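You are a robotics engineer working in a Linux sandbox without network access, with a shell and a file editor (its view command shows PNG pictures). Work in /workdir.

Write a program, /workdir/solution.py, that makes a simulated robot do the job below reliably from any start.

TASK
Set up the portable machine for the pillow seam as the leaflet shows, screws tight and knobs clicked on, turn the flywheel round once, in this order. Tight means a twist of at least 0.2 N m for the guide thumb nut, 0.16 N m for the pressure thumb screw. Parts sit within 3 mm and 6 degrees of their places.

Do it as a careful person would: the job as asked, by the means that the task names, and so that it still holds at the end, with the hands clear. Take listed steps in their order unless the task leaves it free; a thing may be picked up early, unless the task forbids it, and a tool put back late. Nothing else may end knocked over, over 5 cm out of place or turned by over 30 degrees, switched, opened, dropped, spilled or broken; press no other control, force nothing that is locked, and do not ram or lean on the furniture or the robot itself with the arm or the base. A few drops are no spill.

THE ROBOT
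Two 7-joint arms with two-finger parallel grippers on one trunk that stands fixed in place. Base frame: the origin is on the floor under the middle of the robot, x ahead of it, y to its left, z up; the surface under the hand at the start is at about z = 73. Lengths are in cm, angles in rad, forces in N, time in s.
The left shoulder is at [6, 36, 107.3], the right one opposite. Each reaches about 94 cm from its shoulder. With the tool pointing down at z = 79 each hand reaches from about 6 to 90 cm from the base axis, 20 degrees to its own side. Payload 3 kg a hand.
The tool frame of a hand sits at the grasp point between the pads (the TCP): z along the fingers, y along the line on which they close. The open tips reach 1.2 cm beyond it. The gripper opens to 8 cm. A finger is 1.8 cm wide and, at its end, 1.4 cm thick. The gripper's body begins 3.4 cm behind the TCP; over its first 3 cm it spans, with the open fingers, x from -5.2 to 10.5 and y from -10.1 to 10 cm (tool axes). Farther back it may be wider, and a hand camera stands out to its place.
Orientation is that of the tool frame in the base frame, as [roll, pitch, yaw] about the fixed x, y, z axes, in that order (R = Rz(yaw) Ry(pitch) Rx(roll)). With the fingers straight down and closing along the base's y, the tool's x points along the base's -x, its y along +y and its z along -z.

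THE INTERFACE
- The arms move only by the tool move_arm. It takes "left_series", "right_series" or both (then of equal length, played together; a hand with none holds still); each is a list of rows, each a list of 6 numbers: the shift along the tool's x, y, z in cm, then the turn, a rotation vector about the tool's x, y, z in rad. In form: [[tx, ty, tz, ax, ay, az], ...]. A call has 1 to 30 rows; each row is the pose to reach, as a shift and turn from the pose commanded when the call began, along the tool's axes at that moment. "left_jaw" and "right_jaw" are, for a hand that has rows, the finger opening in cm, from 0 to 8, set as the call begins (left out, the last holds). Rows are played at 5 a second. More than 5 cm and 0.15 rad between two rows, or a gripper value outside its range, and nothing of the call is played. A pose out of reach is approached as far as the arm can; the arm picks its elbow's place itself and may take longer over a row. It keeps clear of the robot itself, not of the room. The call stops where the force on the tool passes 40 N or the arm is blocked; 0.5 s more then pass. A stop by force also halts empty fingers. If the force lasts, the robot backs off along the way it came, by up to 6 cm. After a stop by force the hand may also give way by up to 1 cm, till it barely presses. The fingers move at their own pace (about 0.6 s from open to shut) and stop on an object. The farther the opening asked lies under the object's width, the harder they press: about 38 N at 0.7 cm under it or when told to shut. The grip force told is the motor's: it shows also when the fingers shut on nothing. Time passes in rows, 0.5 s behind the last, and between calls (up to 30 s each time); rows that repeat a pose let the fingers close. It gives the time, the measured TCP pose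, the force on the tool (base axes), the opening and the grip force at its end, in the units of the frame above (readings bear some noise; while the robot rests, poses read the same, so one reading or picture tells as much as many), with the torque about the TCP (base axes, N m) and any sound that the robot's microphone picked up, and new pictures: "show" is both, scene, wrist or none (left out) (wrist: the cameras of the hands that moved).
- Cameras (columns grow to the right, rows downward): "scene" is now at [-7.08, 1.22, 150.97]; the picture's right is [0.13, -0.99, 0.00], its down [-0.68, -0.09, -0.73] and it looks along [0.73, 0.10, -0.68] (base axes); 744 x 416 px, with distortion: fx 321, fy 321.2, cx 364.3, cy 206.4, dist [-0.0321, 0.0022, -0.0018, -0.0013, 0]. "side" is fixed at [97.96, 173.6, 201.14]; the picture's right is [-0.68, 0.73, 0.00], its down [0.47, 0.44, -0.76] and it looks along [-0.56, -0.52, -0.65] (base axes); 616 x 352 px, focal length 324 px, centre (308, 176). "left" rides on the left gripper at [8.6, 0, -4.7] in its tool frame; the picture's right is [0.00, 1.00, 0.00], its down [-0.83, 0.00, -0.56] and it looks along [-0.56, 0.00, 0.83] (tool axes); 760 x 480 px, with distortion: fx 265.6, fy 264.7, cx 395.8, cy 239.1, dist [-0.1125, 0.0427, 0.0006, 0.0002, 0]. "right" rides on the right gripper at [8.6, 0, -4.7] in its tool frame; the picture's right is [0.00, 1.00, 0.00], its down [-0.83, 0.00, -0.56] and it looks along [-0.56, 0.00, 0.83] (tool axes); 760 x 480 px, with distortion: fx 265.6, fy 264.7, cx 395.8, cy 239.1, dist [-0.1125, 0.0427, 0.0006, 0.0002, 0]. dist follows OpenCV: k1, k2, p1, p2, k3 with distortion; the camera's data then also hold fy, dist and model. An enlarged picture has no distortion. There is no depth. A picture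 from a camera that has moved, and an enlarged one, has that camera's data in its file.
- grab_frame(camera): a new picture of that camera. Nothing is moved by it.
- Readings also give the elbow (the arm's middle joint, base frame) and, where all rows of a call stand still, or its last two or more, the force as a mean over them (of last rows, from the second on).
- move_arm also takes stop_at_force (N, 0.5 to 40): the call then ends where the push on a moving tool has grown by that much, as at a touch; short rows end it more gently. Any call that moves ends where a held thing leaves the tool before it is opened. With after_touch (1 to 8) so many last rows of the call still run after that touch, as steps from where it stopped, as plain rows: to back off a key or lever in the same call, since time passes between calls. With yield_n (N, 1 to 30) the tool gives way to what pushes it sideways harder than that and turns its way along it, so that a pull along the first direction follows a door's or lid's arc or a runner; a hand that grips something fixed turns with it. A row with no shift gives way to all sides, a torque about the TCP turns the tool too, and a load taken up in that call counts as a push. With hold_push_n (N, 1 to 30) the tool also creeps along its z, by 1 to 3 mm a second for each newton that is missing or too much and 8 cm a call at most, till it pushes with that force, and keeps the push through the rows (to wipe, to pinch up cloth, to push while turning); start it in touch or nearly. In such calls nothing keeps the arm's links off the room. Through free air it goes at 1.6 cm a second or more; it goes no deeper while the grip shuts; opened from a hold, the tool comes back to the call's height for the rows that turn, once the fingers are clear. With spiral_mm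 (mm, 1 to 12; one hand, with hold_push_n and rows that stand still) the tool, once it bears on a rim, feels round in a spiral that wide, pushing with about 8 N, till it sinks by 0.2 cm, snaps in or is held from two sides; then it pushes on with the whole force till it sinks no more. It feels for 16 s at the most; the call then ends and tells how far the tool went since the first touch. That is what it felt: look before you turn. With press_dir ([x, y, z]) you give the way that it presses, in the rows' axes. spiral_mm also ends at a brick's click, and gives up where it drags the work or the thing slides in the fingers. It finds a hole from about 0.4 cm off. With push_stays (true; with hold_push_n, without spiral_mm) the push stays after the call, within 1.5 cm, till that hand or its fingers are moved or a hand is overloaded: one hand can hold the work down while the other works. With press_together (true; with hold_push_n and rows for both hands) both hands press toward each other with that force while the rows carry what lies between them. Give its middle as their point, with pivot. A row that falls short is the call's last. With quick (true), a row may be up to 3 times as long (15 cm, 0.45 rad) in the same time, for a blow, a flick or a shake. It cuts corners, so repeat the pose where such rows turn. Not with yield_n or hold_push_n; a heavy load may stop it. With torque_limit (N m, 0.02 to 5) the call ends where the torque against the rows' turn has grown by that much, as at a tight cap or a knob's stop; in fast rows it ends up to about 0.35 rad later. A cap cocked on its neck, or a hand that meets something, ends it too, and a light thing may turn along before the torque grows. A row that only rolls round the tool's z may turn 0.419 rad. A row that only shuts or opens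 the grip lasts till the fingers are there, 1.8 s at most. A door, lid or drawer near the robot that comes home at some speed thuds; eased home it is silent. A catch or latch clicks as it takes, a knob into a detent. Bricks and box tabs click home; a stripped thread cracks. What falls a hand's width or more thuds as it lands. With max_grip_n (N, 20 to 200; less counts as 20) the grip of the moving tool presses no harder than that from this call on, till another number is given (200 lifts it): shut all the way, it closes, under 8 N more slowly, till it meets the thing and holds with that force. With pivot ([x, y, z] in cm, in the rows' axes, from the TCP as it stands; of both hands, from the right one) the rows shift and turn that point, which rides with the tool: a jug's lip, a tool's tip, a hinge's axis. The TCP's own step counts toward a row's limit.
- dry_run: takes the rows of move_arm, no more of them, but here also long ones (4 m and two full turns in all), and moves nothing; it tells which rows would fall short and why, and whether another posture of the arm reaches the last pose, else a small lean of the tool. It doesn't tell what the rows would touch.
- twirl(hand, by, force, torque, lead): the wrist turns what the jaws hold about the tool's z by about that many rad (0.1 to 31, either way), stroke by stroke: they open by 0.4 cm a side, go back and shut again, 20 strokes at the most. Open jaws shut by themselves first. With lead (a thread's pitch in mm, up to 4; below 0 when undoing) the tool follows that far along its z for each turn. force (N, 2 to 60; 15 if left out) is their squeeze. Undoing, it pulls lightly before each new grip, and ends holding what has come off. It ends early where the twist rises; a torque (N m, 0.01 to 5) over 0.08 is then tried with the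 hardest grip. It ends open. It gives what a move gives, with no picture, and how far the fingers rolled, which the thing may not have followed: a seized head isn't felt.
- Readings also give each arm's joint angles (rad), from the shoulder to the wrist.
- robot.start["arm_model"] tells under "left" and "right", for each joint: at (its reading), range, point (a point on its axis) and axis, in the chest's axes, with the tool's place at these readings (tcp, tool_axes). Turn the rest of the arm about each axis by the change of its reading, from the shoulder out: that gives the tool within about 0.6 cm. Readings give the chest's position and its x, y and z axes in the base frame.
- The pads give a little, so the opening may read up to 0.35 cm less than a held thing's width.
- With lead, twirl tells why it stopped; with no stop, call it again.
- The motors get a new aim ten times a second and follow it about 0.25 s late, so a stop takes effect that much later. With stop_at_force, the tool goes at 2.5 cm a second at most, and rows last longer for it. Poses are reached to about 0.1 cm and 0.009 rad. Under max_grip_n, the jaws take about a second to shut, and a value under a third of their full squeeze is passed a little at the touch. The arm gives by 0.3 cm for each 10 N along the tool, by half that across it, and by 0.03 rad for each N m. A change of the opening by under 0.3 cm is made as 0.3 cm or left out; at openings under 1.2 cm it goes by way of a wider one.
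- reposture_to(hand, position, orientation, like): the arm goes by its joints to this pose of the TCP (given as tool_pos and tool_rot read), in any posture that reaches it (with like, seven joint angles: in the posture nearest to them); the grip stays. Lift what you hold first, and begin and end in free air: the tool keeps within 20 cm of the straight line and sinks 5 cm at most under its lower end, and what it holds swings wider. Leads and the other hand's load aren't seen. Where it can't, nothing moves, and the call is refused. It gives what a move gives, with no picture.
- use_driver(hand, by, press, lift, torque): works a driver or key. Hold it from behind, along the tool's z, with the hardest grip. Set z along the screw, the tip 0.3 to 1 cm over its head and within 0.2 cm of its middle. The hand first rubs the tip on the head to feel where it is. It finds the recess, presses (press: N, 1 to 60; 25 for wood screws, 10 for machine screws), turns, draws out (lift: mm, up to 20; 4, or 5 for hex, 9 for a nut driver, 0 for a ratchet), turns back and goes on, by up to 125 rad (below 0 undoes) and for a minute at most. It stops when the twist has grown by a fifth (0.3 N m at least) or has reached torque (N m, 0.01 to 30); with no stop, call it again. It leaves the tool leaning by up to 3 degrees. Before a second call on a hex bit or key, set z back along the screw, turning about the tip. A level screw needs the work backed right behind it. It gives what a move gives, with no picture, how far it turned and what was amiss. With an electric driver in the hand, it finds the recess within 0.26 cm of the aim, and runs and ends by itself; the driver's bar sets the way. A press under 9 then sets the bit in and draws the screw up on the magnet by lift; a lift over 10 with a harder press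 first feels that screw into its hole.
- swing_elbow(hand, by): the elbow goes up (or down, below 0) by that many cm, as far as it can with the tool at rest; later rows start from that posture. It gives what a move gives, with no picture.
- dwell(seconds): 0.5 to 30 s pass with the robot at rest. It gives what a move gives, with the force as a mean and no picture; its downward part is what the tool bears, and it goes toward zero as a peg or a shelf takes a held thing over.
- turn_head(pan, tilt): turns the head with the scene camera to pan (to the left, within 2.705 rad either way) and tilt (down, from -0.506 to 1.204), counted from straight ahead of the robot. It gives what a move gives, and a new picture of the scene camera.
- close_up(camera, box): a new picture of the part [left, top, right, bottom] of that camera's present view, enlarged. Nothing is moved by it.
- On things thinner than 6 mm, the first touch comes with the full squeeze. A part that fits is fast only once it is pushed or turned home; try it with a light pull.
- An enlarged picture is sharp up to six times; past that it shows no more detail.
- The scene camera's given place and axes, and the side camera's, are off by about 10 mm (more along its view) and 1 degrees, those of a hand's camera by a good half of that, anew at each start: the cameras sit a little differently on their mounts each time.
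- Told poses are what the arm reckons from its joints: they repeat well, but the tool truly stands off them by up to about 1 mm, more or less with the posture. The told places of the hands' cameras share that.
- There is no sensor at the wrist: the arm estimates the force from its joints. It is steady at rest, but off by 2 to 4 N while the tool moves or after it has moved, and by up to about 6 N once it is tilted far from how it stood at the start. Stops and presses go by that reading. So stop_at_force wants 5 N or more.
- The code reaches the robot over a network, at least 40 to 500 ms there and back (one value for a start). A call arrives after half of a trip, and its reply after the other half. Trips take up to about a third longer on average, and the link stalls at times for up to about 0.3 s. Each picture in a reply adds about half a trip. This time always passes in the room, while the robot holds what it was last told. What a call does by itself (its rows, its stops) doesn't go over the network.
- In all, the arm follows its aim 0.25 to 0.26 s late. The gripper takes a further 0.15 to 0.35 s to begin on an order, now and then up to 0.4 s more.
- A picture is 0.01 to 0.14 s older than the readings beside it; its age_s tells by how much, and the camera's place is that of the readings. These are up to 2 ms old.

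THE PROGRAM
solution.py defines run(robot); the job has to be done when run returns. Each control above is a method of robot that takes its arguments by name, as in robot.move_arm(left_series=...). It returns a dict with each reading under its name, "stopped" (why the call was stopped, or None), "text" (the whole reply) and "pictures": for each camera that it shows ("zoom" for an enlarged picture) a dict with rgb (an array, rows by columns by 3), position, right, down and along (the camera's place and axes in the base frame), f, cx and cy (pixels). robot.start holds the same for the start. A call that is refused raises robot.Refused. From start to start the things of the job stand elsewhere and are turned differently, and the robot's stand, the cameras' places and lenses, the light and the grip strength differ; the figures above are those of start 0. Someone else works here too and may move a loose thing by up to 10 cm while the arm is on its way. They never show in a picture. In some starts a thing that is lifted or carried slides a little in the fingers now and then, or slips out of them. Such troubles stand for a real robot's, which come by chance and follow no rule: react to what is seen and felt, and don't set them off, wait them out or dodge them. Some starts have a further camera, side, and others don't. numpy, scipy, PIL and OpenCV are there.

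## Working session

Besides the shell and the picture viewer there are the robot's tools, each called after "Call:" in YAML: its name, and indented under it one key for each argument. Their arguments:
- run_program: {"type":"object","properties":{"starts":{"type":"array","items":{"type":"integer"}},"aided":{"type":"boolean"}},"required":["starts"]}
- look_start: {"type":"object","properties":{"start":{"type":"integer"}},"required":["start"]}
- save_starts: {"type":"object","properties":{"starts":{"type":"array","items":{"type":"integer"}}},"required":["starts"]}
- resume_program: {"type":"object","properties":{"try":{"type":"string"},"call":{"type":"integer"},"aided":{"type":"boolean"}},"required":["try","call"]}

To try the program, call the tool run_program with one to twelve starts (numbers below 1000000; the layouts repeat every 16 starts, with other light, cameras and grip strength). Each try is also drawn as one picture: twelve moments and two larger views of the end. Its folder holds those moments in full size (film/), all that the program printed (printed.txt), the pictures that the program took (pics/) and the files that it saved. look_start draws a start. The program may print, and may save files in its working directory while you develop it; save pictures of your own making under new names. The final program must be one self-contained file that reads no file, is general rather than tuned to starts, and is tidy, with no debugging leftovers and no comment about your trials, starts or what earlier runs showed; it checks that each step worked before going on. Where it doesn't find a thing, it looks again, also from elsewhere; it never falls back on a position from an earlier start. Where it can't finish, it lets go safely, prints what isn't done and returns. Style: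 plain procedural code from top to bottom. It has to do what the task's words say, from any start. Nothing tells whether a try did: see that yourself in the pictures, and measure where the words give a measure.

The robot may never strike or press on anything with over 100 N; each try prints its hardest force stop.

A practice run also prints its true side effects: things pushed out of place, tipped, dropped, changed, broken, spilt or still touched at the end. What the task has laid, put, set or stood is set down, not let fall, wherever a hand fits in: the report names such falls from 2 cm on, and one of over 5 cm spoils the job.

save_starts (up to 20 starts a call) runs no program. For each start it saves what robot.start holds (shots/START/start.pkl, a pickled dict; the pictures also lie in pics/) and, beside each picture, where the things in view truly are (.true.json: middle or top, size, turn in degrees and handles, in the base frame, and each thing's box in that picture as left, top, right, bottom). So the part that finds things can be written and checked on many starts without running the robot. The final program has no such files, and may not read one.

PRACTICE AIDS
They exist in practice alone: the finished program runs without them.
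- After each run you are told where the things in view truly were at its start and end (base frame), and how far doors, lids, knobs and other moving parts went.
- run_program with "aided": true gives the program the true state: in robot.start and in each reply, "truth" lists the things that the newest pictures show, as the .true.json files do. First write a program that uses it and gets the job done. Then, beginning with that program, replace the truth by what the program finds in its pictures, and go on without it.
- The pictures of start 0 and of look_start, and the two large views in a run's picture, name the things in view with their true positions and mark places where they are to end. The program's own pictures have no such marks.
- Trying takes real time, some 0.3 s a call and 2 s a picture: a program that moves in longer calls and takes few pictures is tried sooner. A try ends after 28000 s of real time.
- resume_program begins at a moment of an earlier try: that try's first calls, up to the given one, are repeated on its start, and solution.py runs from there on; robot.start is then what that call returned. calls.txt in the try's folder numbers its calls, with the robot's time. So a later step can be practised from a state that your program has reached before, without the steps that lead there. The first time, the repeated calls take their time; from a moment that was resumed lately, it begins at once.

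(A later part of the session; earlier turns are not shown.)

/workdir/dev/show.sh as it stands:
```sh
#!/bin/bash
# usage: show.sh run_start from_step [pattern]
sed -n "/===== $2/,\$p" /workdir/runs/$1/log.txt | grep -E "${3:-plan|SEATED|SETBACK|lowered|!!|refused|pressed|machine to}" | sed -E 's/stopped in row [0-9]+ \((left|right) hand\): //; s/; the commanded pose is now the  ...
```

Call:
run_program:
  starts: [177,186,187,188,189,190,191,192,193,194,195,196]
  aided: true

```text
start 177: the program ran to its end; ended at 2669 s after 1218 calls; force stops 0; side effects: none; picture: runs/049_start177/film.png
truly, at the start (base frame, cm): portable machine middle [70.9, -2.7, 84.2], turned 179.0 degrees; bobbin case middle [56.8, 23.0, 74.4], turned -90.0 degrees; wound bobbin middle [74.7, 27.8, 74.3], turned 35.0 degrees; throat plate middle [66.3, 23.5, 74.7], turned -90.0 degrees; bobbin cover middle [56.8, 34.7, 74.5], turned -90.0 degrees; half-inch edge guide middle [87.8, 19.9, 73.6], turned -162.0 degrees; bed extension middle [74.2, 34.0, 75.6], turned -90.0 degrees; spool felt middle [71.8, -33.5, 74.7], turned -90.0 degrees; top spool middle [74.4, -39.8, 75.9], turned 3.0 degrees; spare bobbin middle [75.4, -47.4, 73.6], turned 73.0 degrees; guide thumb nut middle [63.6, 33.2, 74.4], turned 37.0 degrees; pressure thumb screw middle [87.5, -36.3, 73.8], turned -93.0 degrees; tension knob middle [69.4, -23.5, 73.8], turned -76.0 degrees; width knob middle [85.6, -24.8, 73.8], turned -168.0 degrees; spool holder pin middle [68.5, -43.7, 74.7], turned -135.0 degrees; spool cap middle [57.3, -36.0, 74.3], turned -82.0 degrees
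truly, at the end (base frame, cm): portable machine middle [65.8, -2.2, 84.2], turned -115.0 degrees; bobbin case middle [66.9, 7.7, 77.5], turned -160.0 degrees; throat plate middle [68.4, 7.0, 78.4], turned -115.0 degrees; bobbin cover middle [66.9, 7.6, 79.0], turned -116.0 degrees; half-inch edge guide middle [65.6, 3.4, 78.8], turned -116.0 degrees; bed extension middle [72.6, 12.0, 76.3], turned -115.0 degrees; spool felt middle [63.9, -10.5, 94.8], turned 157.0 degrees; top spool middle [63.9, -10.5, 97.2], turned 22.0 degrees; spare bobbin middle [61.3, -16.3, 94.4], turned 62.0 degrees; guide thumb nut middle [62.8, 2.9, 79.9], turned -30.0 degrees; pressure thumb screw middle [71.8, 5.9, 94.4], turned -84.0 degrees; tension knob middle [69.3, 0.7, 94.3], turned 140.0 degrees; width knob middle [66.7, -4.7, 94.3], turned -179.0 degrees; spool holder pin middle [64.0, -10.5, 96.9], turned 155.0 degrees; spool cap middle [64.0, -10.5, 100.1], turned -56.0 degrees; flywheel middle [59.3, -20.3, 89.8], turned to 372.6 degrees (shut 0.0, open 360.0)
truly, parts that move: flywheel turns from 0 (shut) to 360 (open) degrees: 372.6 at the start, 372.6 to 372.6 on the way, 372.6 at the end
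plate: stopped in row 4 (right hand): the force on the tool changed by as much as was asked
plate: there is no room to set the plate down
plate: there is no room to set the plate down
guide: the guide is not where it was
The machine is set up and its flywheel turned round once.

start 186: the program ran to its end; ended at 1998 s after 980 calls; force stops 1, the hardest at 42 N; side effects: none; picture: runs/049_start186/film.png
truly, at the start (base frame, cm): portable machine middle [59.0, 1.4, 84.2], turned -8.0 degrees; bobbin case middle [46.8, 28.0, 74.4], turned -90.0 degrees; wound bobbin middle [50.1, 34.5, 74.3], turned -108.0 degrees; throat plate middle [56.3, 28.5, 74.7], turned -90.0 degrees; bobbin cover middle [46.8, 39.7, 74.5], turned -90.0 degrees; half-inch edge guide middle [81.6, 20.0, 73.6], turned -67.0 degrees; bed extension middle [64.2, 39.0, 75.6], turned -90.0 degrees; spool felt middle [63.3, -29.2, 74.7], turned -91.0 degrees; top spool middle [53.1, -38.6, 75.9], turned 126.0 degrees; spare bobbin middle [48.2, -37.0, 74.3], turned -91.0 degrees; guide thumb nut middle [52.5, 38.5, 74.4], turned -90.0 degrees; pressure thumb screw middle [76.6, -37.9, 73.8], turned 163.0 degrees; tension knob middle [47.9, -21.6, 73.8], turned -9.0 degrees; width knob middle [74.3, -20.3, 73.8], turned -58.0 degrees; spool holder pin middle [62.3, -38.6, 74.5], turned -82.0 degrees; spool cap middle [48.6, -16.0, 73.6], turned 37.0 degrees
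truly, at the end (base frame, cm): portable machine middle [63.3, 3.2, 84.2], turned -97.0 degrees; throat plate middle [62.9, 12.7, 78.4], turned -97.0 degrees; bobbin cover middle [61.2, 12.8, 79.0], turned -97.0 degrees; half-inch edge guide middle [61.2, 8.6, 78.8], turned -95.0 degrees; bed extension middle [65.1, 18.8, 76.3], turned -97.0 degrees; spool felt middle [64.2, -5.2, 94.8], turned -84.0 degrees; top spool middle [64.2, -5.3, 97.2], turned 149.0 degrees; spare bobbin middle [63.5, -11.6, 94.4], turned -142.0 degrees; guide thumb nut middle [58.8, 7.0, 79.9], turned -40.0 degrees; pressure thumb screw middle [66.3, 12.8, 94.4], turned 176.0 degrees; tension knob middle [65.7, 7.1, 94.3], turned -44.0 degrees; width knob middle [65.0, 1.1, 94.3], turned 25.0 degrees; spool holder pin middle [64.3, -5.3, 96.9], turned 159.0 degrees; spool cap middle [64.3, -5.3, 100.1], turned 75.0 degrees; flywheel middle [63.1, -16.1, 89.8], turned to 371.9 degrees (shut 0.0, open 360.0); thread parts tray middle [59.4, -33.1, 74.0], turned -91.0 degrees
truly, parts that move: flywheel turns from 0 (shut) to 360 (open) degrees: 371.9 at the start, 371.9 to 371.9 on the way, 371.9 at the end
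The machine is set up and its flywheel turned round once.

start 187: the program ran to its end; ended at 1875 s after 894 calls; force stops 0; side effects: none; picture: runs/049_start187/film.png
truly, at the start (base frame, cm): portable machine middle [67.6, 7.0, 84.2], turned -86.0 degrees; bobbin case middle [52.7, 34.6, 74.4], turned 8.0 degrees; wound bobbin middle [46.5, 27.7, 73.6], turned -107.0 degrees; throat plate middle [61.3, 33.5, 74.7], turned -90.0 degrees; bobbin cover middle [51.8, 44.7, 74.5], turned -90.0 degrees; half-inch edge guide middle [72.6, 34.0, 74.3], turned -90.0 degrees; bed extension middle [70.2, 42.8, 75.6], turned -87.0 degrees; spool felt middle [66.8, -23.5, 74.7], turned -90.0 degrees; top spool middle [56.0, -30.2, 75.9], turned 179.0 degrees; spare bobbin middle [64.8, -32.9, 74.3], turned 6.0 degrees; guide thumb nut middle [52.6, 39.5, 74.4], turned 92.0 degrees; pressure thumb screw middle [71.1, -29.5, 74.5], turned -125.0 degrees; tension knob middle [55.1, -12.5, 73.8], turned 167.0 degrees; width knob middle [82.6, -24.3, 73.8], turned 21.0 degrees; spool holder pin middle [72.7, -34.5, 74.5], turned -174.0 degrees; spool cap middle [51.7, -23.6, 74.3], turned -54.0 degrees
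truly, at the end (base frame, cm): portable machine middle [72.4, 9.9, 84.2], turned -78.0 degrees; bobbin case middle [67.1, 18.5, 77.5], turned 51.0 degrees; throat plate middle [68.8, 18.7, 78.4], turned -78.0 degrees; bobbin cover middle [67.1, 18.3, 79.0], turned -78.0 degrees; half-inch edge guide middle [68.7, 14.2, 78.8], turned -77.0 degrees; bed extension middle [69.0, 25.3, 76.3], turned -78.0 degrees; spool felt middle [76.0, 2.3, 94.8], turned 102.0 degrees; top spool middle [75.9, 2.3, 97.2], turned -153.0 degrees; spare bobbin middle [77.3, -4.1, 94.4], turned -134.0 degrees; guide thumb nut middle [66.9, 12.1, 79.9], turned 104.0 degrees; pressure thumb screw middle [72.1, 20.0, 94.4], turned -57.0 degrees; tension knob middle [73.4, 14.4, 94.3], turned -151.0 degrees; width knob middle [74.6, 8.5, 94.3], turned 45.0 degrees; spool holder pin middle [76.0, 2.2, 97.0], turned -168.0 degrees; spool cap middle [76.0, 2.2, 100.2], turned 18.0 degrees; flywheel middle [78.3, -8.4, 89.8], turned to 371.2 degrees (shut 0.0, open 360.0)
truly, parts that move: flywheel turns from 0 (shut) to 360 (open) degrees: 371.2 at the start, 371.2 to 371.2 on the way, 371.2 at the end
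The machine is set up and its flywheel turned round once.

start 188: the program ran to its end; ended at 2266 s after 944 calls; force stops 0; side effects: none; picture: runs/049_start188/film.png
truly, at the start (base frame, cm): portable machine middle [64.7, 17.9, 84.2], turned 147.0 degrees; bobbin case middle [51.3, 43.1, 74.4], turned -89.0 degrees; wound bobbin middle [62.5, 49.2, 74.3], turned 32.0 degrees; throat plate middle [60.8, 43.8, 74.7], turned -89.0 degrees; bobbin cover middle [51.0, 54.8, 74.5], turned -89.0 degrees; half-inch edge guide middle [72.1, 44.5, 74.3], turned -89.0 degrees; bed extension middle [68.4, 54.5, 75.6], turned -89.0 degrees; spool felt middle [66.8, -13.5, 74.7], turned -90.0 degrees; top spool middle [57.6, -19.0, 75.9], turned 28.0 degrees; spare bobbin middle [69.2, -22.4, 74.3], turned -7.0 degrees; guide thumb nut middle [56.8, 53.7, 74.4], turned -89.0 degrees; pressure thumb screw middle [74.2, -21.5, 74.5], turned -90.0 degrees; tension knob middle [52.0, -16.6, 74.5], turned 139.0 degrees; width knob middle [79.8, -5.9, 73.8], turned 112.0 degrees; spool holder pin middle [62.9, -19.0, 74.5], turned 3.0 degrees; spool cap middle [47.1, -4.3, 73.6], turned -118.0 degrees
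truly, at the end (base frame, cm): portable machine middle [65.1, 19.1, 84.2], turned -103.0 degrees; bobbin case middle [64.0, 29.0, 77.5], turned -88.0 degrees; wound bobbin middle [64.1, 29.0, 77.6], turned -57.0 degrees; throat plate middle [65.7, 28.6, 78.4], turned -103.0 degrees; bobbin cover middle [64.1, 28.9, 79.0], turned -104.0 degrees; half-inch edge guide middle [63.6, 24.7, 78.8], turned -99.0 degrees; bed extension middle [68.6, 34.4, 76.3], turned -103.0 degrees; spool felt middle [65.0, 10.6, 94.8], turned -103.0 degrees; top spool middle [64.9, 10.6, 97.2], turned 44.0 degrees; spare bobbin middle [63.6, 4.4, 94.4], turned 145.0 degrees; guide thumb nut middle [61.0, 23.4, 79.9], turned -74.0 degrees; pressure thumb screw middle [69.2, 28.3, 94.4], turned -89.0 degrees; tension knob middle [67.8, 22.6, 94.3], turned 141.0 degrees; width knob middle [66.5, 16.8, 94.3], turned 24.0 degrees; spool holder pin middle [65.0, 10.6, 97.0], turned 168.0 degrees; spool cap middle [64.9, 10.7, 100.2], turned -132.0 degrees
The machine is set up and its flywheel turned round once.

start 189: the program ran to its end; ended at 2026 s after 936 calls; force stops 0; side effects: none; picture: runs/049_start189/film.png
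truly, at the start (base frame, cm): portable machine middle [53.3, -4.9, 84.2], turned 128.0 degrees; bobbin case middle [41.9, 21.2, 74.4], turned -105.0 degrees; wound bobbin middle [46.8, 16.1, 73.6], turned -7.0 degrees; throat plate middle [51.3, 23.5, 74.7], turned -90.0 degrees; bobbin cover middle [48.6, 30.3, 74.5], turned -100.0 degrees; half-inch edge guide middle [65.3, 24.9, 74.3], turned -46.0 degrees; bed extension middle [59.2, 34.0, 75.6], turned -90.0 degrees; spool felt middle [56.8, -33.5, 74.7], turned -90.0 degrees; top spool middle [50.3, -44.2, 75.9], turned 86.0 degrees; spare bobbin middle [36.1, -40.0, 73.6], turned -92.0 degrees; guide thumb nut middle [42.1, 29.5, 74.4], turned 128.0 degrees; pressure thumb screw middle [71.5, -30.7, 73.8], turned -146.0 degrees; tension knob middle [41.8, -33.5, 74.5], turned -90.0 degrees; width knob middle [64.8, -31.6, 74.5], turned -10.0 degrees; spool holder pin middle [41.8, -41.8, 74.5], turned 104.0 degrees; spool cap middle [51.8, -34.8, 74.3], turned -13.0 degrees
truly, at the end (base frame, cm): portable machine middle [65.4, 0.3, 84.2], turned -78.0 degrees; bobbin case middle [60.3, 8.9, 77.5], turned 148.0 degrees; wound bobbin middle [60.3, 9.0, 77.6], turned -101.0 degrees; throat plate middle [62.0, 9.1, 78.4], turned -79.0 degrees; bobbin cover middle [60.4, 8.7, 79.0], turned -79.0 degrees; half-inch edge guide middle [61.7, 4.6, 78.8], turned -77.0 degrees; bed extension middle [62.2, 15.7, 76.3], turned 101.0 degrees; spool felt middle [68.9, -7.5, 94.8], turned 11.0 degrees; top spool middle [68.8, -7.5, 97.2], turned 128.0 degrees; spare bobbin middle [70.2, -13.8, 94.4], turned 54.0 degrees; guide thumb nut middle [59.9, 2.5, 79.9], turned 82.0 degrees; pressure thumb screw middle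 [65.3, 10.4, 94.4], turned -84.0 degrees; tension knob middle [66.4, 4.7, 94.3], turned -63.0 degrees; width knob middle [67.6, -1.2, 94.3], turned -46.0 degrees; spool holder pin middle [68.9, -7.5, 96.9], turned 41.0 degrees; spool cap middle [68.9, -7.5, 100.1], turned 12.0 degrees
The machine is set up and its flywheel turned round once.

start 190: the program ran to its end; ended at 889 s after 506 calls; force stops 0; side effects: none; picture: runs/049_start190/film.png
truly, at the start (base frame, cm): portable machine middle [59.6, 15.6, 84.2], turned -7.0 degrees; bobbin case middle [46.9, 41.2, 74.4], turned -83.0 degrees; wound bobbin middle [55.9, 48.0, 74.3], turned -178.0 degrees; throat plate middle [56.2, 42.8, 74.7], turned -83.0 degrees; bobbin cover middle [45.1, 46.4, 74.5], turned 85.0 degrees; half-inch edge guide middle [78.0, 36.3, 73.6], turned -149.0 degrees; bed extension middle [62.9, 54.1, 75.6], turned -83.0 degrees; spool felt middle [61.8, -13.5, 74.7], turned -90.0 degrees; top spool middle [45.1, -20.0, 75.9], turned 157.0 degrees; spare bobbin middle [49.6, -19.7, 74.3], turned -62.0 degrees; guide thumb nut middle [51.4, 52.2, 74.4], turned -83.0 degrees; pressure thumb screw middle [69.2, -21.5, 74.5], turned -90.0 degrees; tension knob middle [58.3, -5.2, 73.8], turned 90.0 degrees; width knob middle [75.4, -9.8, 73.8], turned 161.0 degrees; spool holder pin middle [64.2, -18.0, 74.5], turned -2.0 degrees; spool cap middle [43.5, -2.0, 73.6], turned -164.0 degrees
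truly, at the end (base frame, cm): portable machine middle [66.0, 17.9, 84.2], turned -89.0 degrees; throat plate middle [64.2, 27.4, 78.4], turned -89.0 degrees; bobbin cover middle [62.4, 27.3, 79.0], turned 91.0 degrees; half-inch edge guide middle [78.0, 36.3, 73.6], turned -149.0 degrees; bed extension middle [62.9, 54.1, 75.6], turned -83.0 degrees; spool felt middle [61.8, -13.5, 74.7], turned -90.0 degrees; top spool middle [45.1, -20.0, 75.9], turned 157.0 degrees; spare bobbin middle [49.6, -19.7, 74.3], turned -62.0 degrees; guide thumb nut middle [51.4, 52.2, 74.4], turned -83.0 degrees; pressure thumb screw middle [69.2, -21.5, 74.5], turned -90.0 degrees; tension knob middle [58.3, -5.2, 73.8], turned 90.0 degrees; width knob middle [75.4, -9.8, 73.8], turned 161.0 degrees; spool holder pin middle [64.2, -18.0, 74.5], turned -2.0 degrees; spool cap middle [43.5, -2.0, 73.6], turned -164.0 degrees; flywheel middle [68.2, -1.2, 89.8], turned to -0.0 degrees (shut 0.0, open 360.0); thread parts tray middle [58.0, -17.5, 74.0], turned -90.0 degrees
truly, parts that move: flywheel turns from 0 (shut) to 360 (open) degrees: -0 at the start, -0 to -0 on the way, -0 at the end
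guide: stopped in row 2 (left hand): the force on the tool changed by as much as was asked
guide: stopped in row 2 (left hand): the force on the tool changed by as much as was asked
guide: stopped in row 2 (left hand): the force on the tool changed by as much as was asked
guide: stopped in row 2 (left hand): the force on the tool changed by as much as was asked
guide: stopped in row 2 (left hand): the force on the tool changed by as much as was asked
guide: stopped in row 2 (left hand): the force on the tool changed by as much as was asked
guide: stopped in row 2 (left hand): the force on the tool changed by as much as was asked
guide: stopped in row 2 (left hand): the force on the tool changed by as much as was asked
guide: stopped in row 2 (left hand): the force on the tool changed by as much as was asked
guide: stopped in row 2 (left hand): the force on the tool changed by as much as was asked
Not done: guide, nut, extension, width knob, tension knob, screw, spare bobbin, pin, felt, spool, cap, flywheel.

start 191: the program ran to its end; ended at 2067 s after 995 calls; force stops 0; side effects: none; picture: runs/049_start191/film.png
truly, at the start (base frame, cm): portable machine middle [63.2, 7.5, 84.2], turned 0.0 degrees; bobbin case middle [51.8, 38.0, 74.4], turned -90.0 degrees; wound bobbin middle [60.5, 30.9, 73.6], turned -72.0 degrees; throat plate middle [61.3, 38.5, 74.7], turned -90.0 degrees; bobbin cover middle [51.8, 49.7, 74.5], turned -90.0 degrees; half-inch edge guide middle [72.6, 39.0, 74.3], turned -90.0 degrees; bed extension middle [69.2, 49.0, 75.6], turned -90.0 degrees; spool felt middle [66.8, -18.5, 74.7], turned -90.0 degrees; top spool middle [60.9, -26.0, 75.9], turned -168.0 degrees; spare bobbin middle [49.3, -27.0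, 74.3], turned 169.0 degrees; guide thumb nut middle [57.5, 48.5, 74.4], turned -90.0 degrees; pressure thumb screw middle [72.0, -23.4, 74.5], turned 42.0 degrees; tension knob middle [58.6, -8.1, 73.8], turned 74.0 degrees; width knob middle [80.4, -16.2, 73.8], turned -101.0 degrees; spool holder pin middle [74.0, -26.5, 74.5], turned 74.0 degrees; spool cap middle [51.7, -20.1, 74.3], turned 81.0 degrees
truly, at the end (base frame, cm): portable machine middle [72.7, 12.5, 84.2], turned -86.0 degrees; bobbin case middle [68.8, 21.8, 77.5], turned -146.0 degrees; throat plate middle [70.5, 21.7, 78.4], turned -86.0 degrees; bobbin cover middle [68.9, 21.6, 79.0], turned -86.0 degrees; half-inch edge guide middle [69.7, 17.4, 78.8], turned -86.0 degrees; bed extension middle [71.7, 28.2, 76.3], turned -86.0 degrees; spool felt middle [75.2, 4.4, 94.8], turned 59.0 degrees; top spool middle [75.1, 4.3, 97.2], turned -147.0 degrees; spare bobbin middle [75.5, -2.1, 94.4], turned 112.0 degrees; guide thumb nut middle [67.6, 15.5, 79.9], turned -16.0 degrees; pressure thumb screw middle [74.0, 22.5, 94.4], turned 4.0 degrees; tension knob middle [74.3, 16.7, 94.3], turned 77.0 degrees; width knob middle [74.7, 10.7, 94.3], turned -172.0 degrees; spool holder pin middle [75.2, 4.3, 96.9], turned -71.0 degrees; spool cap middle [75.2, 4.3, 100.1], turned 101.0 degrees; flywheel middle [75.9, -6.5, 89.8], turned to 372.0 degrees (shut 0.0, open 360.0)
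truly, parts that move: flywheel turns from 0 (shut) to 360 (open) degrees: 372 at the start, 372 to 372 on the way, 372 at the end
The machine is set up and its flywheel turned round once.

start 192: the program ran to its end; ended at 2235 s after 1062 calls; force stops 0; side effects: none; picture: runs/049_start192/film.png
truly, at the start (base frame, cm): portable machine middle [62.8, 28.0, 84.2], turned 1.0 degrees; bobbin case middle [51.8, 43.0, 74.4], turned -90.0 degrees; wound bobbin middle [56.5, 50.5, 74.3], turned 9.0 degrees; throat plate middle [61.3, 43.5, 74.7], turned -90.0 degrees; bobbin cover middle [51.8, 54.7, 74.5], turned -90.0 degrees; half-inch edge guide middle [72.6, 44.0, 74.3], turned -90.0 degrees; bed extension middle [69.2, 54.0, 75.6], turned -90.0 degrees; spool felt middle [66.8, -13.5, 74.7], turned -90.0 degrees; top spool middle [53.0, -24.0, 75.9], turned 144.0 degrees; spare bobbin middle [55.4, -19.2, 74.3], turned -5.0 degrees; guide thumb nut middle [46.4, 42.5, 74.0], turned 92.0 degrees; pressure thumb screw middle [83.4, -21.5, 73.8], turned 113.0 degrees; tension knob middle [65.7, -2.1, 73.8], turned 170.0 degrees; width knob middle [75.5, -16.6, 74.5], turned -126.0 degrees; spool holder pin middle [63.4, -22.5, 74.5], turned -148.0 degrees; spool cap middle [52.3, -14.9, 74.3], turned 59.0 degrees
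truly, at the end (base frame, cm): portable machine middle [73.1, 20.2, 84.2], turned -87.0 degrees; bobbin case middle [69.3, 29.4, 77.5], turned -73.0 degrees; wound bobbin middle [69.3, 29.5, 77.6], turned 11.0 degrees; throat plate middle [71.0, 29.4, 78.4], turned -87.0 degrees; bobbin cover middle [69.3, 29.2, 79.0], turned -87.0 degrees; half-inch edge guide middle [70.2, 25.0, 78.8], turned -86.0 degrees; bed extension middle [72.2, 35.9, 76.3], turned -87.0 degrees; spool felt middle [75.6, 12.0, 94.8], turned 106.0 degrees; top spool middle [75.6, 12.0, 97.2], turned -168.0 degrees; spare bobbin middle [75.9, 5.6, 94.4], turned -137.0 degrees; guide thumb nut middle [68.1, 23.2, 79.9], turned -99.0 degrees; pressure thumb screw middle [74.5, 30.2, 94.4], turned 161.0 degrees; tension knob middle [74.8, 24.4, 94.3], turned 127.0 degrees; width knob middle [75.1, 18.4, 94.3], turned -63.0 degrees; spool holder pin middle [75.5, 12.0, 97.0], turned -163.0 degrees; spool cap middle [75.5, 12.0, 100.2], turned 122.0 degrees
cover: the cover is not where it was
The machine is set up and its flywheel turned round once.

start 193: the program ran to its end; ended at 2804 s after 1132 calls; force stops 0; side effects: none; picture: runs/049_start193/film.png
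truly, at the start (base frame, cm): portable machine middle [70.9, -2.7, 84.2], turned 179.0 degrees; bobbin case middle [56.8, 23.0, 74.4], turned -90.0 degrees; wound bobbin middle [74.7, 27.8, 74.3], turned 35.0 degrees; throat plate middle [66.3, 23.5, 74.7], turned -90.0 degrees; bobbin cover middle [56.8, 34.7, 74.5], turned -90.0 degrees; half-inch edge guide middle [87.8, 19.9, 73.6], turned -162.0 degrees; bed extension middle [74.2, 34.0, 75.6], turned -90.0 degrees; spool felt middle [71.8, -33.5, 74.7], turned -90.0 degrees; top spool middle [74.4, -39.8, 75.9], turned 3.0 degrees; spare bobbin middle [75.4, -47.4, 73.6], turned 73.0 degrees; guide thumb nut middle [63.6, 33.2, 74.4], turned 37.0 degrees; pressure thumb screw middle [87.5, -36.3, 73.8], turned -93.0 degrees; tension knob middle [69.4, -23.5, 73.8], turned -76.0 degrees; width knob middle [85.5, -24.8, 73.8], turned -168.0 degrees; spool holder pin middle [68.5, -43.7, 74.7], turned -135.0 degrees; spool cap middle [57.3, -36.0, 74.3], turned -82.0 degrees
truly, at the end (base frame, cm): portable machine middle [64.3, 0.6, 84.2], turned -110.0 degrees; bobbin case middle [64.5, 10.6, 77.5], turned -140.0 degrees; throat plate middle [66.1, 9.9, 78.4], turned -110.0 degrees; bobbin cover middle [64.5, 10.4, 79.0], turned -110.0 degrees; half-inch edge guide middle [63.6, 6.1, 78.8], turned -110.0 degrees; bed extension middle [69.7, 15.3, 76.3], turned -110.0 degrees; spool felt middle [63.2, -7.9, 94.8], turned 175.0 degrees; top spool middle [63.2, -7.9, 97.2], turned 27.0 degrees; spare bobbin middle [61.0, -13.9, 94.4], turned 92.0 degrees; guide thumb nut middle [60.9, 5.3, 79.9], turned -27.0 degrees; pressure thumb screw middle [69.5, 9.2, 94.4], turned -108.0 degrees; tension knob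 middle [67.5, 3.8, 94.3], turned 118.0 degrees; width knob middle [65.5, -1.9, 94.3], turned 157.0 degrees; spool holder pin middle [63.2, -7.9, 96.9], turned 130.0 degrees; spool cap middle [63.2, -7.9, 100.1], turned -51.0 degrees; flywheel middle [59.5, -18.1, 89.8], turned to 370.9 degrees (shut 0.0, open 360.0)
truly, parts that move: flywheel turns from 0 (shut) to 360 (open) degrees: 370.9 at the start, 370.9 to 370.9 on the way, 370.9 at the end
guide: the guide is not where it was
width knob: the width knob has turned in the fingers
tension knob: stopped in row 10 (right hand): the held thing left the tool
screw: stopped in row 5 (left hand): the held thing left the tool
The machine is set up and its flywheel turned round once.

start 194: the program ran to its end; ended at 2428 s after 1098 calls; force stops 0; side effects: none; picture: runs/049_start194/film.png
truly, at the start (base frame, cm): portable machine middle [67.0, -1.2, 84.2], turned 96.0 degrees; bobbin case middle [46.8, 28.0, 74.4], turned -90.0 degrees; wound bobbin middle [44.4, 32.2, 74.3], turned -10.0 degrees; throat plate middle [56.3, 28.5, 74.7], turned -90.0 degrees; bobbin cover middle [46.8, 39.7, 74.5], turned -90.0 degrees; half-inch edge guide middle [67.6, 29.0, 74.3], turned -90.0 degrees; bed extension middle [64.2, 39.0, 75.6], turned -90.0 degrees; spool felt middle [61.8, -28.5, 74.7], turned -90.0 degrees; top spool middle [51.7, -36.2, 75.9], turned -171.0 degrees; spare bobbin middle [45.9, -39.5, 74.3], turned 141.0 degrees; guide thumb nut middle [59.8, 34.1, 74.4], turned 82.0 degrees; pressure thumb screw middle [71.1, -30.2, 74.5], turned 145.0 degrees; tension knob middle [50.4, -31.6, 74.5], turned 86.0 degrees; width knob middle [75.7, -36.6, 73.8], turned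 102.0 degrees; spool holder pin middle [56.3, -37.6, 74.5], turned 176.0 degrees; spool cap middle [42.7, -18.0, 73.6], turned -31.0 degrees
truly, at the end (base frame, cm): portable machine middle [64.7, 2.3, 84.2], turned -88.0 degrees; bobbin case middle [61.0, 11.7, 77.5], turned -148.0 degrees; wound bobbin middle [61.0, 11.8, 77.6], turned -9.0 degrees; throat plate middle [62.8, 11.6, 78.4], turned -88.0 degrees; bobbin cover middle [61.1, 11.5, 79.0], turned -88.0 degrees; half-inch edge guide middle [61.8, 7.4, 78.8], turned -86.0 degrees; bed extension middle [64.2, 18.0, 76.3], turned -88.0 degrees; spool felt middle [66.7, -5.9, 94.8], turned 56.0 degrees; top spool middle [66.8, -5.8, 97.2], turned -143.0 degrees; spare bobbin middle [67.0, -12.3, 94.4], turned 100.0 degrees; guide thumb nut middle [59.7, 5.5, 79.9], turned -21.0 degrees; pressure thumb screw middle [66.3, 12.3, 94.4], turned -162.0 degrees; tension knob middle [66.5, 6.5, 94.3], turned -165.0 degrees; width knob middle [66.6, 0.5, 94.3], turned 134.0 degrees; spool holder pin middle [66.8, -5.9, 97.0], turned 135.0 degrees; spool cap middle [66.7, -5.9, 100.2], turned -30.0 degrees
spare bobbin: the fingers missed the spare bobbin
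spare bobbin: the fingers missed the spare bobbin
felt: the felt has turned in the fingers
The machine is set up and its flywheel turned round once.

start 195: the program ran to its end; ended at 2879 s after 1218 calls; force stops 0; side effects: none; picture: runs/049_start195/film.png
truly, at the start (base frame, cm): portable machine middle [64.1, 16.4, 84.2], turned 116.0 degrees; bobbin case middle [46.3, 40.8, 74.4], turned 94.0 degrees; wound bobbin middle [44.4, 50.0, 74.3], turned 50.0 degrees; throat plate middle [56.3, 43.5, 74.7], turned -90.0 degrees; bobbin cover middle [46.8, 54.7, 74.5], turned -90.0 degrees; half-inch edge guide middle [67.6, 44.0, 74.3], turned -90.0 degrees; bed extension middle [63.7, 52.7, 75.6], turned 93.0 degrees; spool felt middle [61.8, -13.5, 74.7], turned -90.0 degrees; top spool middle [57.4, -20.8, 75.9], turned -124.0 degrees; spare bobbin middle [62.2, -17.9, 74.3], turned 179.0 degrees; guide thumb nut middle [52.5, 53.5, 74.4], turned -90.0 degrees; pressure thumb screw middle [76.8, -14.7, 73.8], turned -150.0 degrees; tension knob middle [48.6, -15.8, 74.5], turned -132.0 degrees; width knob middle [67.2, -18.8, 74.5], turned 78.0 degrees; spool holder pin middle [61.8, -21.5, 77.1], turned -90.0 degrees; spool cap middle [54.5, -14.9, 74.3], turned -102.0 degrees
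truly, at the end (base frame, cm): portable machine middle [69.1, 19.4, 84.2], turned -85.0 degrees; bobbin case middle [65.0, 28.6, 77.5], turned 30.0 degrees; wound bobbin middle [65.0, 28.7, 77.6], turned 126.0 degrees; throat plate middle [66.7, 28.7, 78.4], turned -85.0 degrees; bobbin cover middle [65.0, 28.4, 79.0], turned -85.0 degrees; half-inch edge guide middle [65.9, 24.3, 78.8], turned -82.0 degrees; bed extension middle [67.7, 35.1, 76.3], turned 95.0 degrees; spool felt middle [71.6, 11.4, 94.8], turned -26.0 degrees; top spool middle [71.6, 11.4, 97.2], turned -108.0 degrees; spare bobbin middle [72.2, 4.9, 94.4], turned -115.0 degrees; guide thumb nut middle [63.9, 22.3, 79.9], turned -40.0 degrees; pressure thumb screw middle [70.1, 29.4, 94.4], turned -84.0 degrees; tension knob middle [70.6, 23.7, 94.3], turned -67.0 degrees; width knob middle [71.1, 17.7, 94.3], turned 157.0 degrees; spool holder pin middle [71.6, 11.3, 96.9], turned -71.0 degrees; spool cap middle [71.6, 11.3, 100.1], turned -99.0 degrees
bobbin: the bobbin is not where it was
plate: stopped in row 4 (left hand): the force on the tool changed by as much as was asked
plate: the machine is not where it was
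The machine is set up and its flywheel turned round once.

start 196: the program ran to its end; ended at 2353 s after 1202 calls; force stops 0; side effects: none; picture: runs/049_start196/film.png
truly, at the start (base frame, cm): portable machine middle [65.3, 13.9, 84.2], turned 44.0 degrees; bobbin case middle [51.8, 38.0, 74.4], turned -90.0 degrees; wound bobbin middle [52.8, 43.2, 74.3], turned 88.0 degrees; throat plate middle [61.3, 38.5, 74.7], turned -90.0 degrees; bobbin cover middle [51.8, 49.7, 74.5], turned -90.0 degrees; half-inch edge guide middle [72.6, 39.0, 74.3], turned -90.0 degrees; bed extension middle [69.2, 49.0, 75.6], turned -90.0 degrees; spool felt middle [66.8, -18.5, 74.7], turned -90.0 degrees; top spool middle [59.6, -24.2, 75.9], turned 138.0 degrees; spare bobbin middle [49.1, -27.1, 74.3], turned -165.0 degrees; guide thumb nut middle [57.2, 46.9, 74.4], turned 113.0 degrees; pressure thumb screw middle [80.9, -8.7, 73.8], turned -27.0 degrees; tension knob middle [53.2, -21.8, 74.5], turned -146.0 degrees; width knob middle [81.4, -26.4, 73.8], turned -113.0 degrees; spool holder pin middle [66.6, -22.9, 74.5], turned 117.0 degrees; spool cap middle [59.1, -16.4, 74.3], turned 105.0 degrees
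truly, at the end (base frame, cm): portable machine middle [65.6, 13.5, 84.2], turned -105.0 degrees; throat plate middle [66.5, 23.0, 78.4], turned -105.0 degrees; bobbin cover middle [64.9, 23.4, 79.0], turned -105.0 degrees; half-inch edge guide middle [64.3, 19.2, 78.8], turned -101.0 degrees; bed extension middle [69.6, 28.7, 76.3], turned -105.0 degrees; spool felt middle [65.3, 5.1, 94.8], turned 71.0 degrees; top spool middle [65.2, 5.1, 97.2], turned 153.0 degrees; spare bobbin middle [63.6, -1.1, 94.4], turned -173.0 degrees; guide thumb nut middle [61.7, 18.0, 79.9], turned 140.0 degrees; pressure thumb screw middle [70.0, 22.6, 94.4], turned -86.0 degrees; tension knob middle [68.5, 17.0, 94.3], turned -117.0 degrees; width knob middle [66.9, 11.2, 94.3], turned -67.0 degrees; spool holder pin middle [65.3, 5.1, 97.0], turned 165.0 degrees; spool cap middle [65.3, 5.1, 100.2], turned 45.0 degrees; flywheel middle [62.5, -5.5, 89.8], turned to 371.7 degrees (shut 0.0, open 360.0); thread parts tray middle [63.0, -22.6, 74.0], turned -90.0 degrees
truly, parts that move: flywheel turns from 0 (shut) to 360 (open) degrees: 371.7 at the start, 371.7 to 371.7 on the way, 371.7 at the end
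plate: the plate does not go home
spare bobbin: stopped in row 9 (right hand): the held thing left the tool
felt: stopped in row 8 (right hand): the held thing left the tool
The machine is set up and its flywheel turned round once.
```

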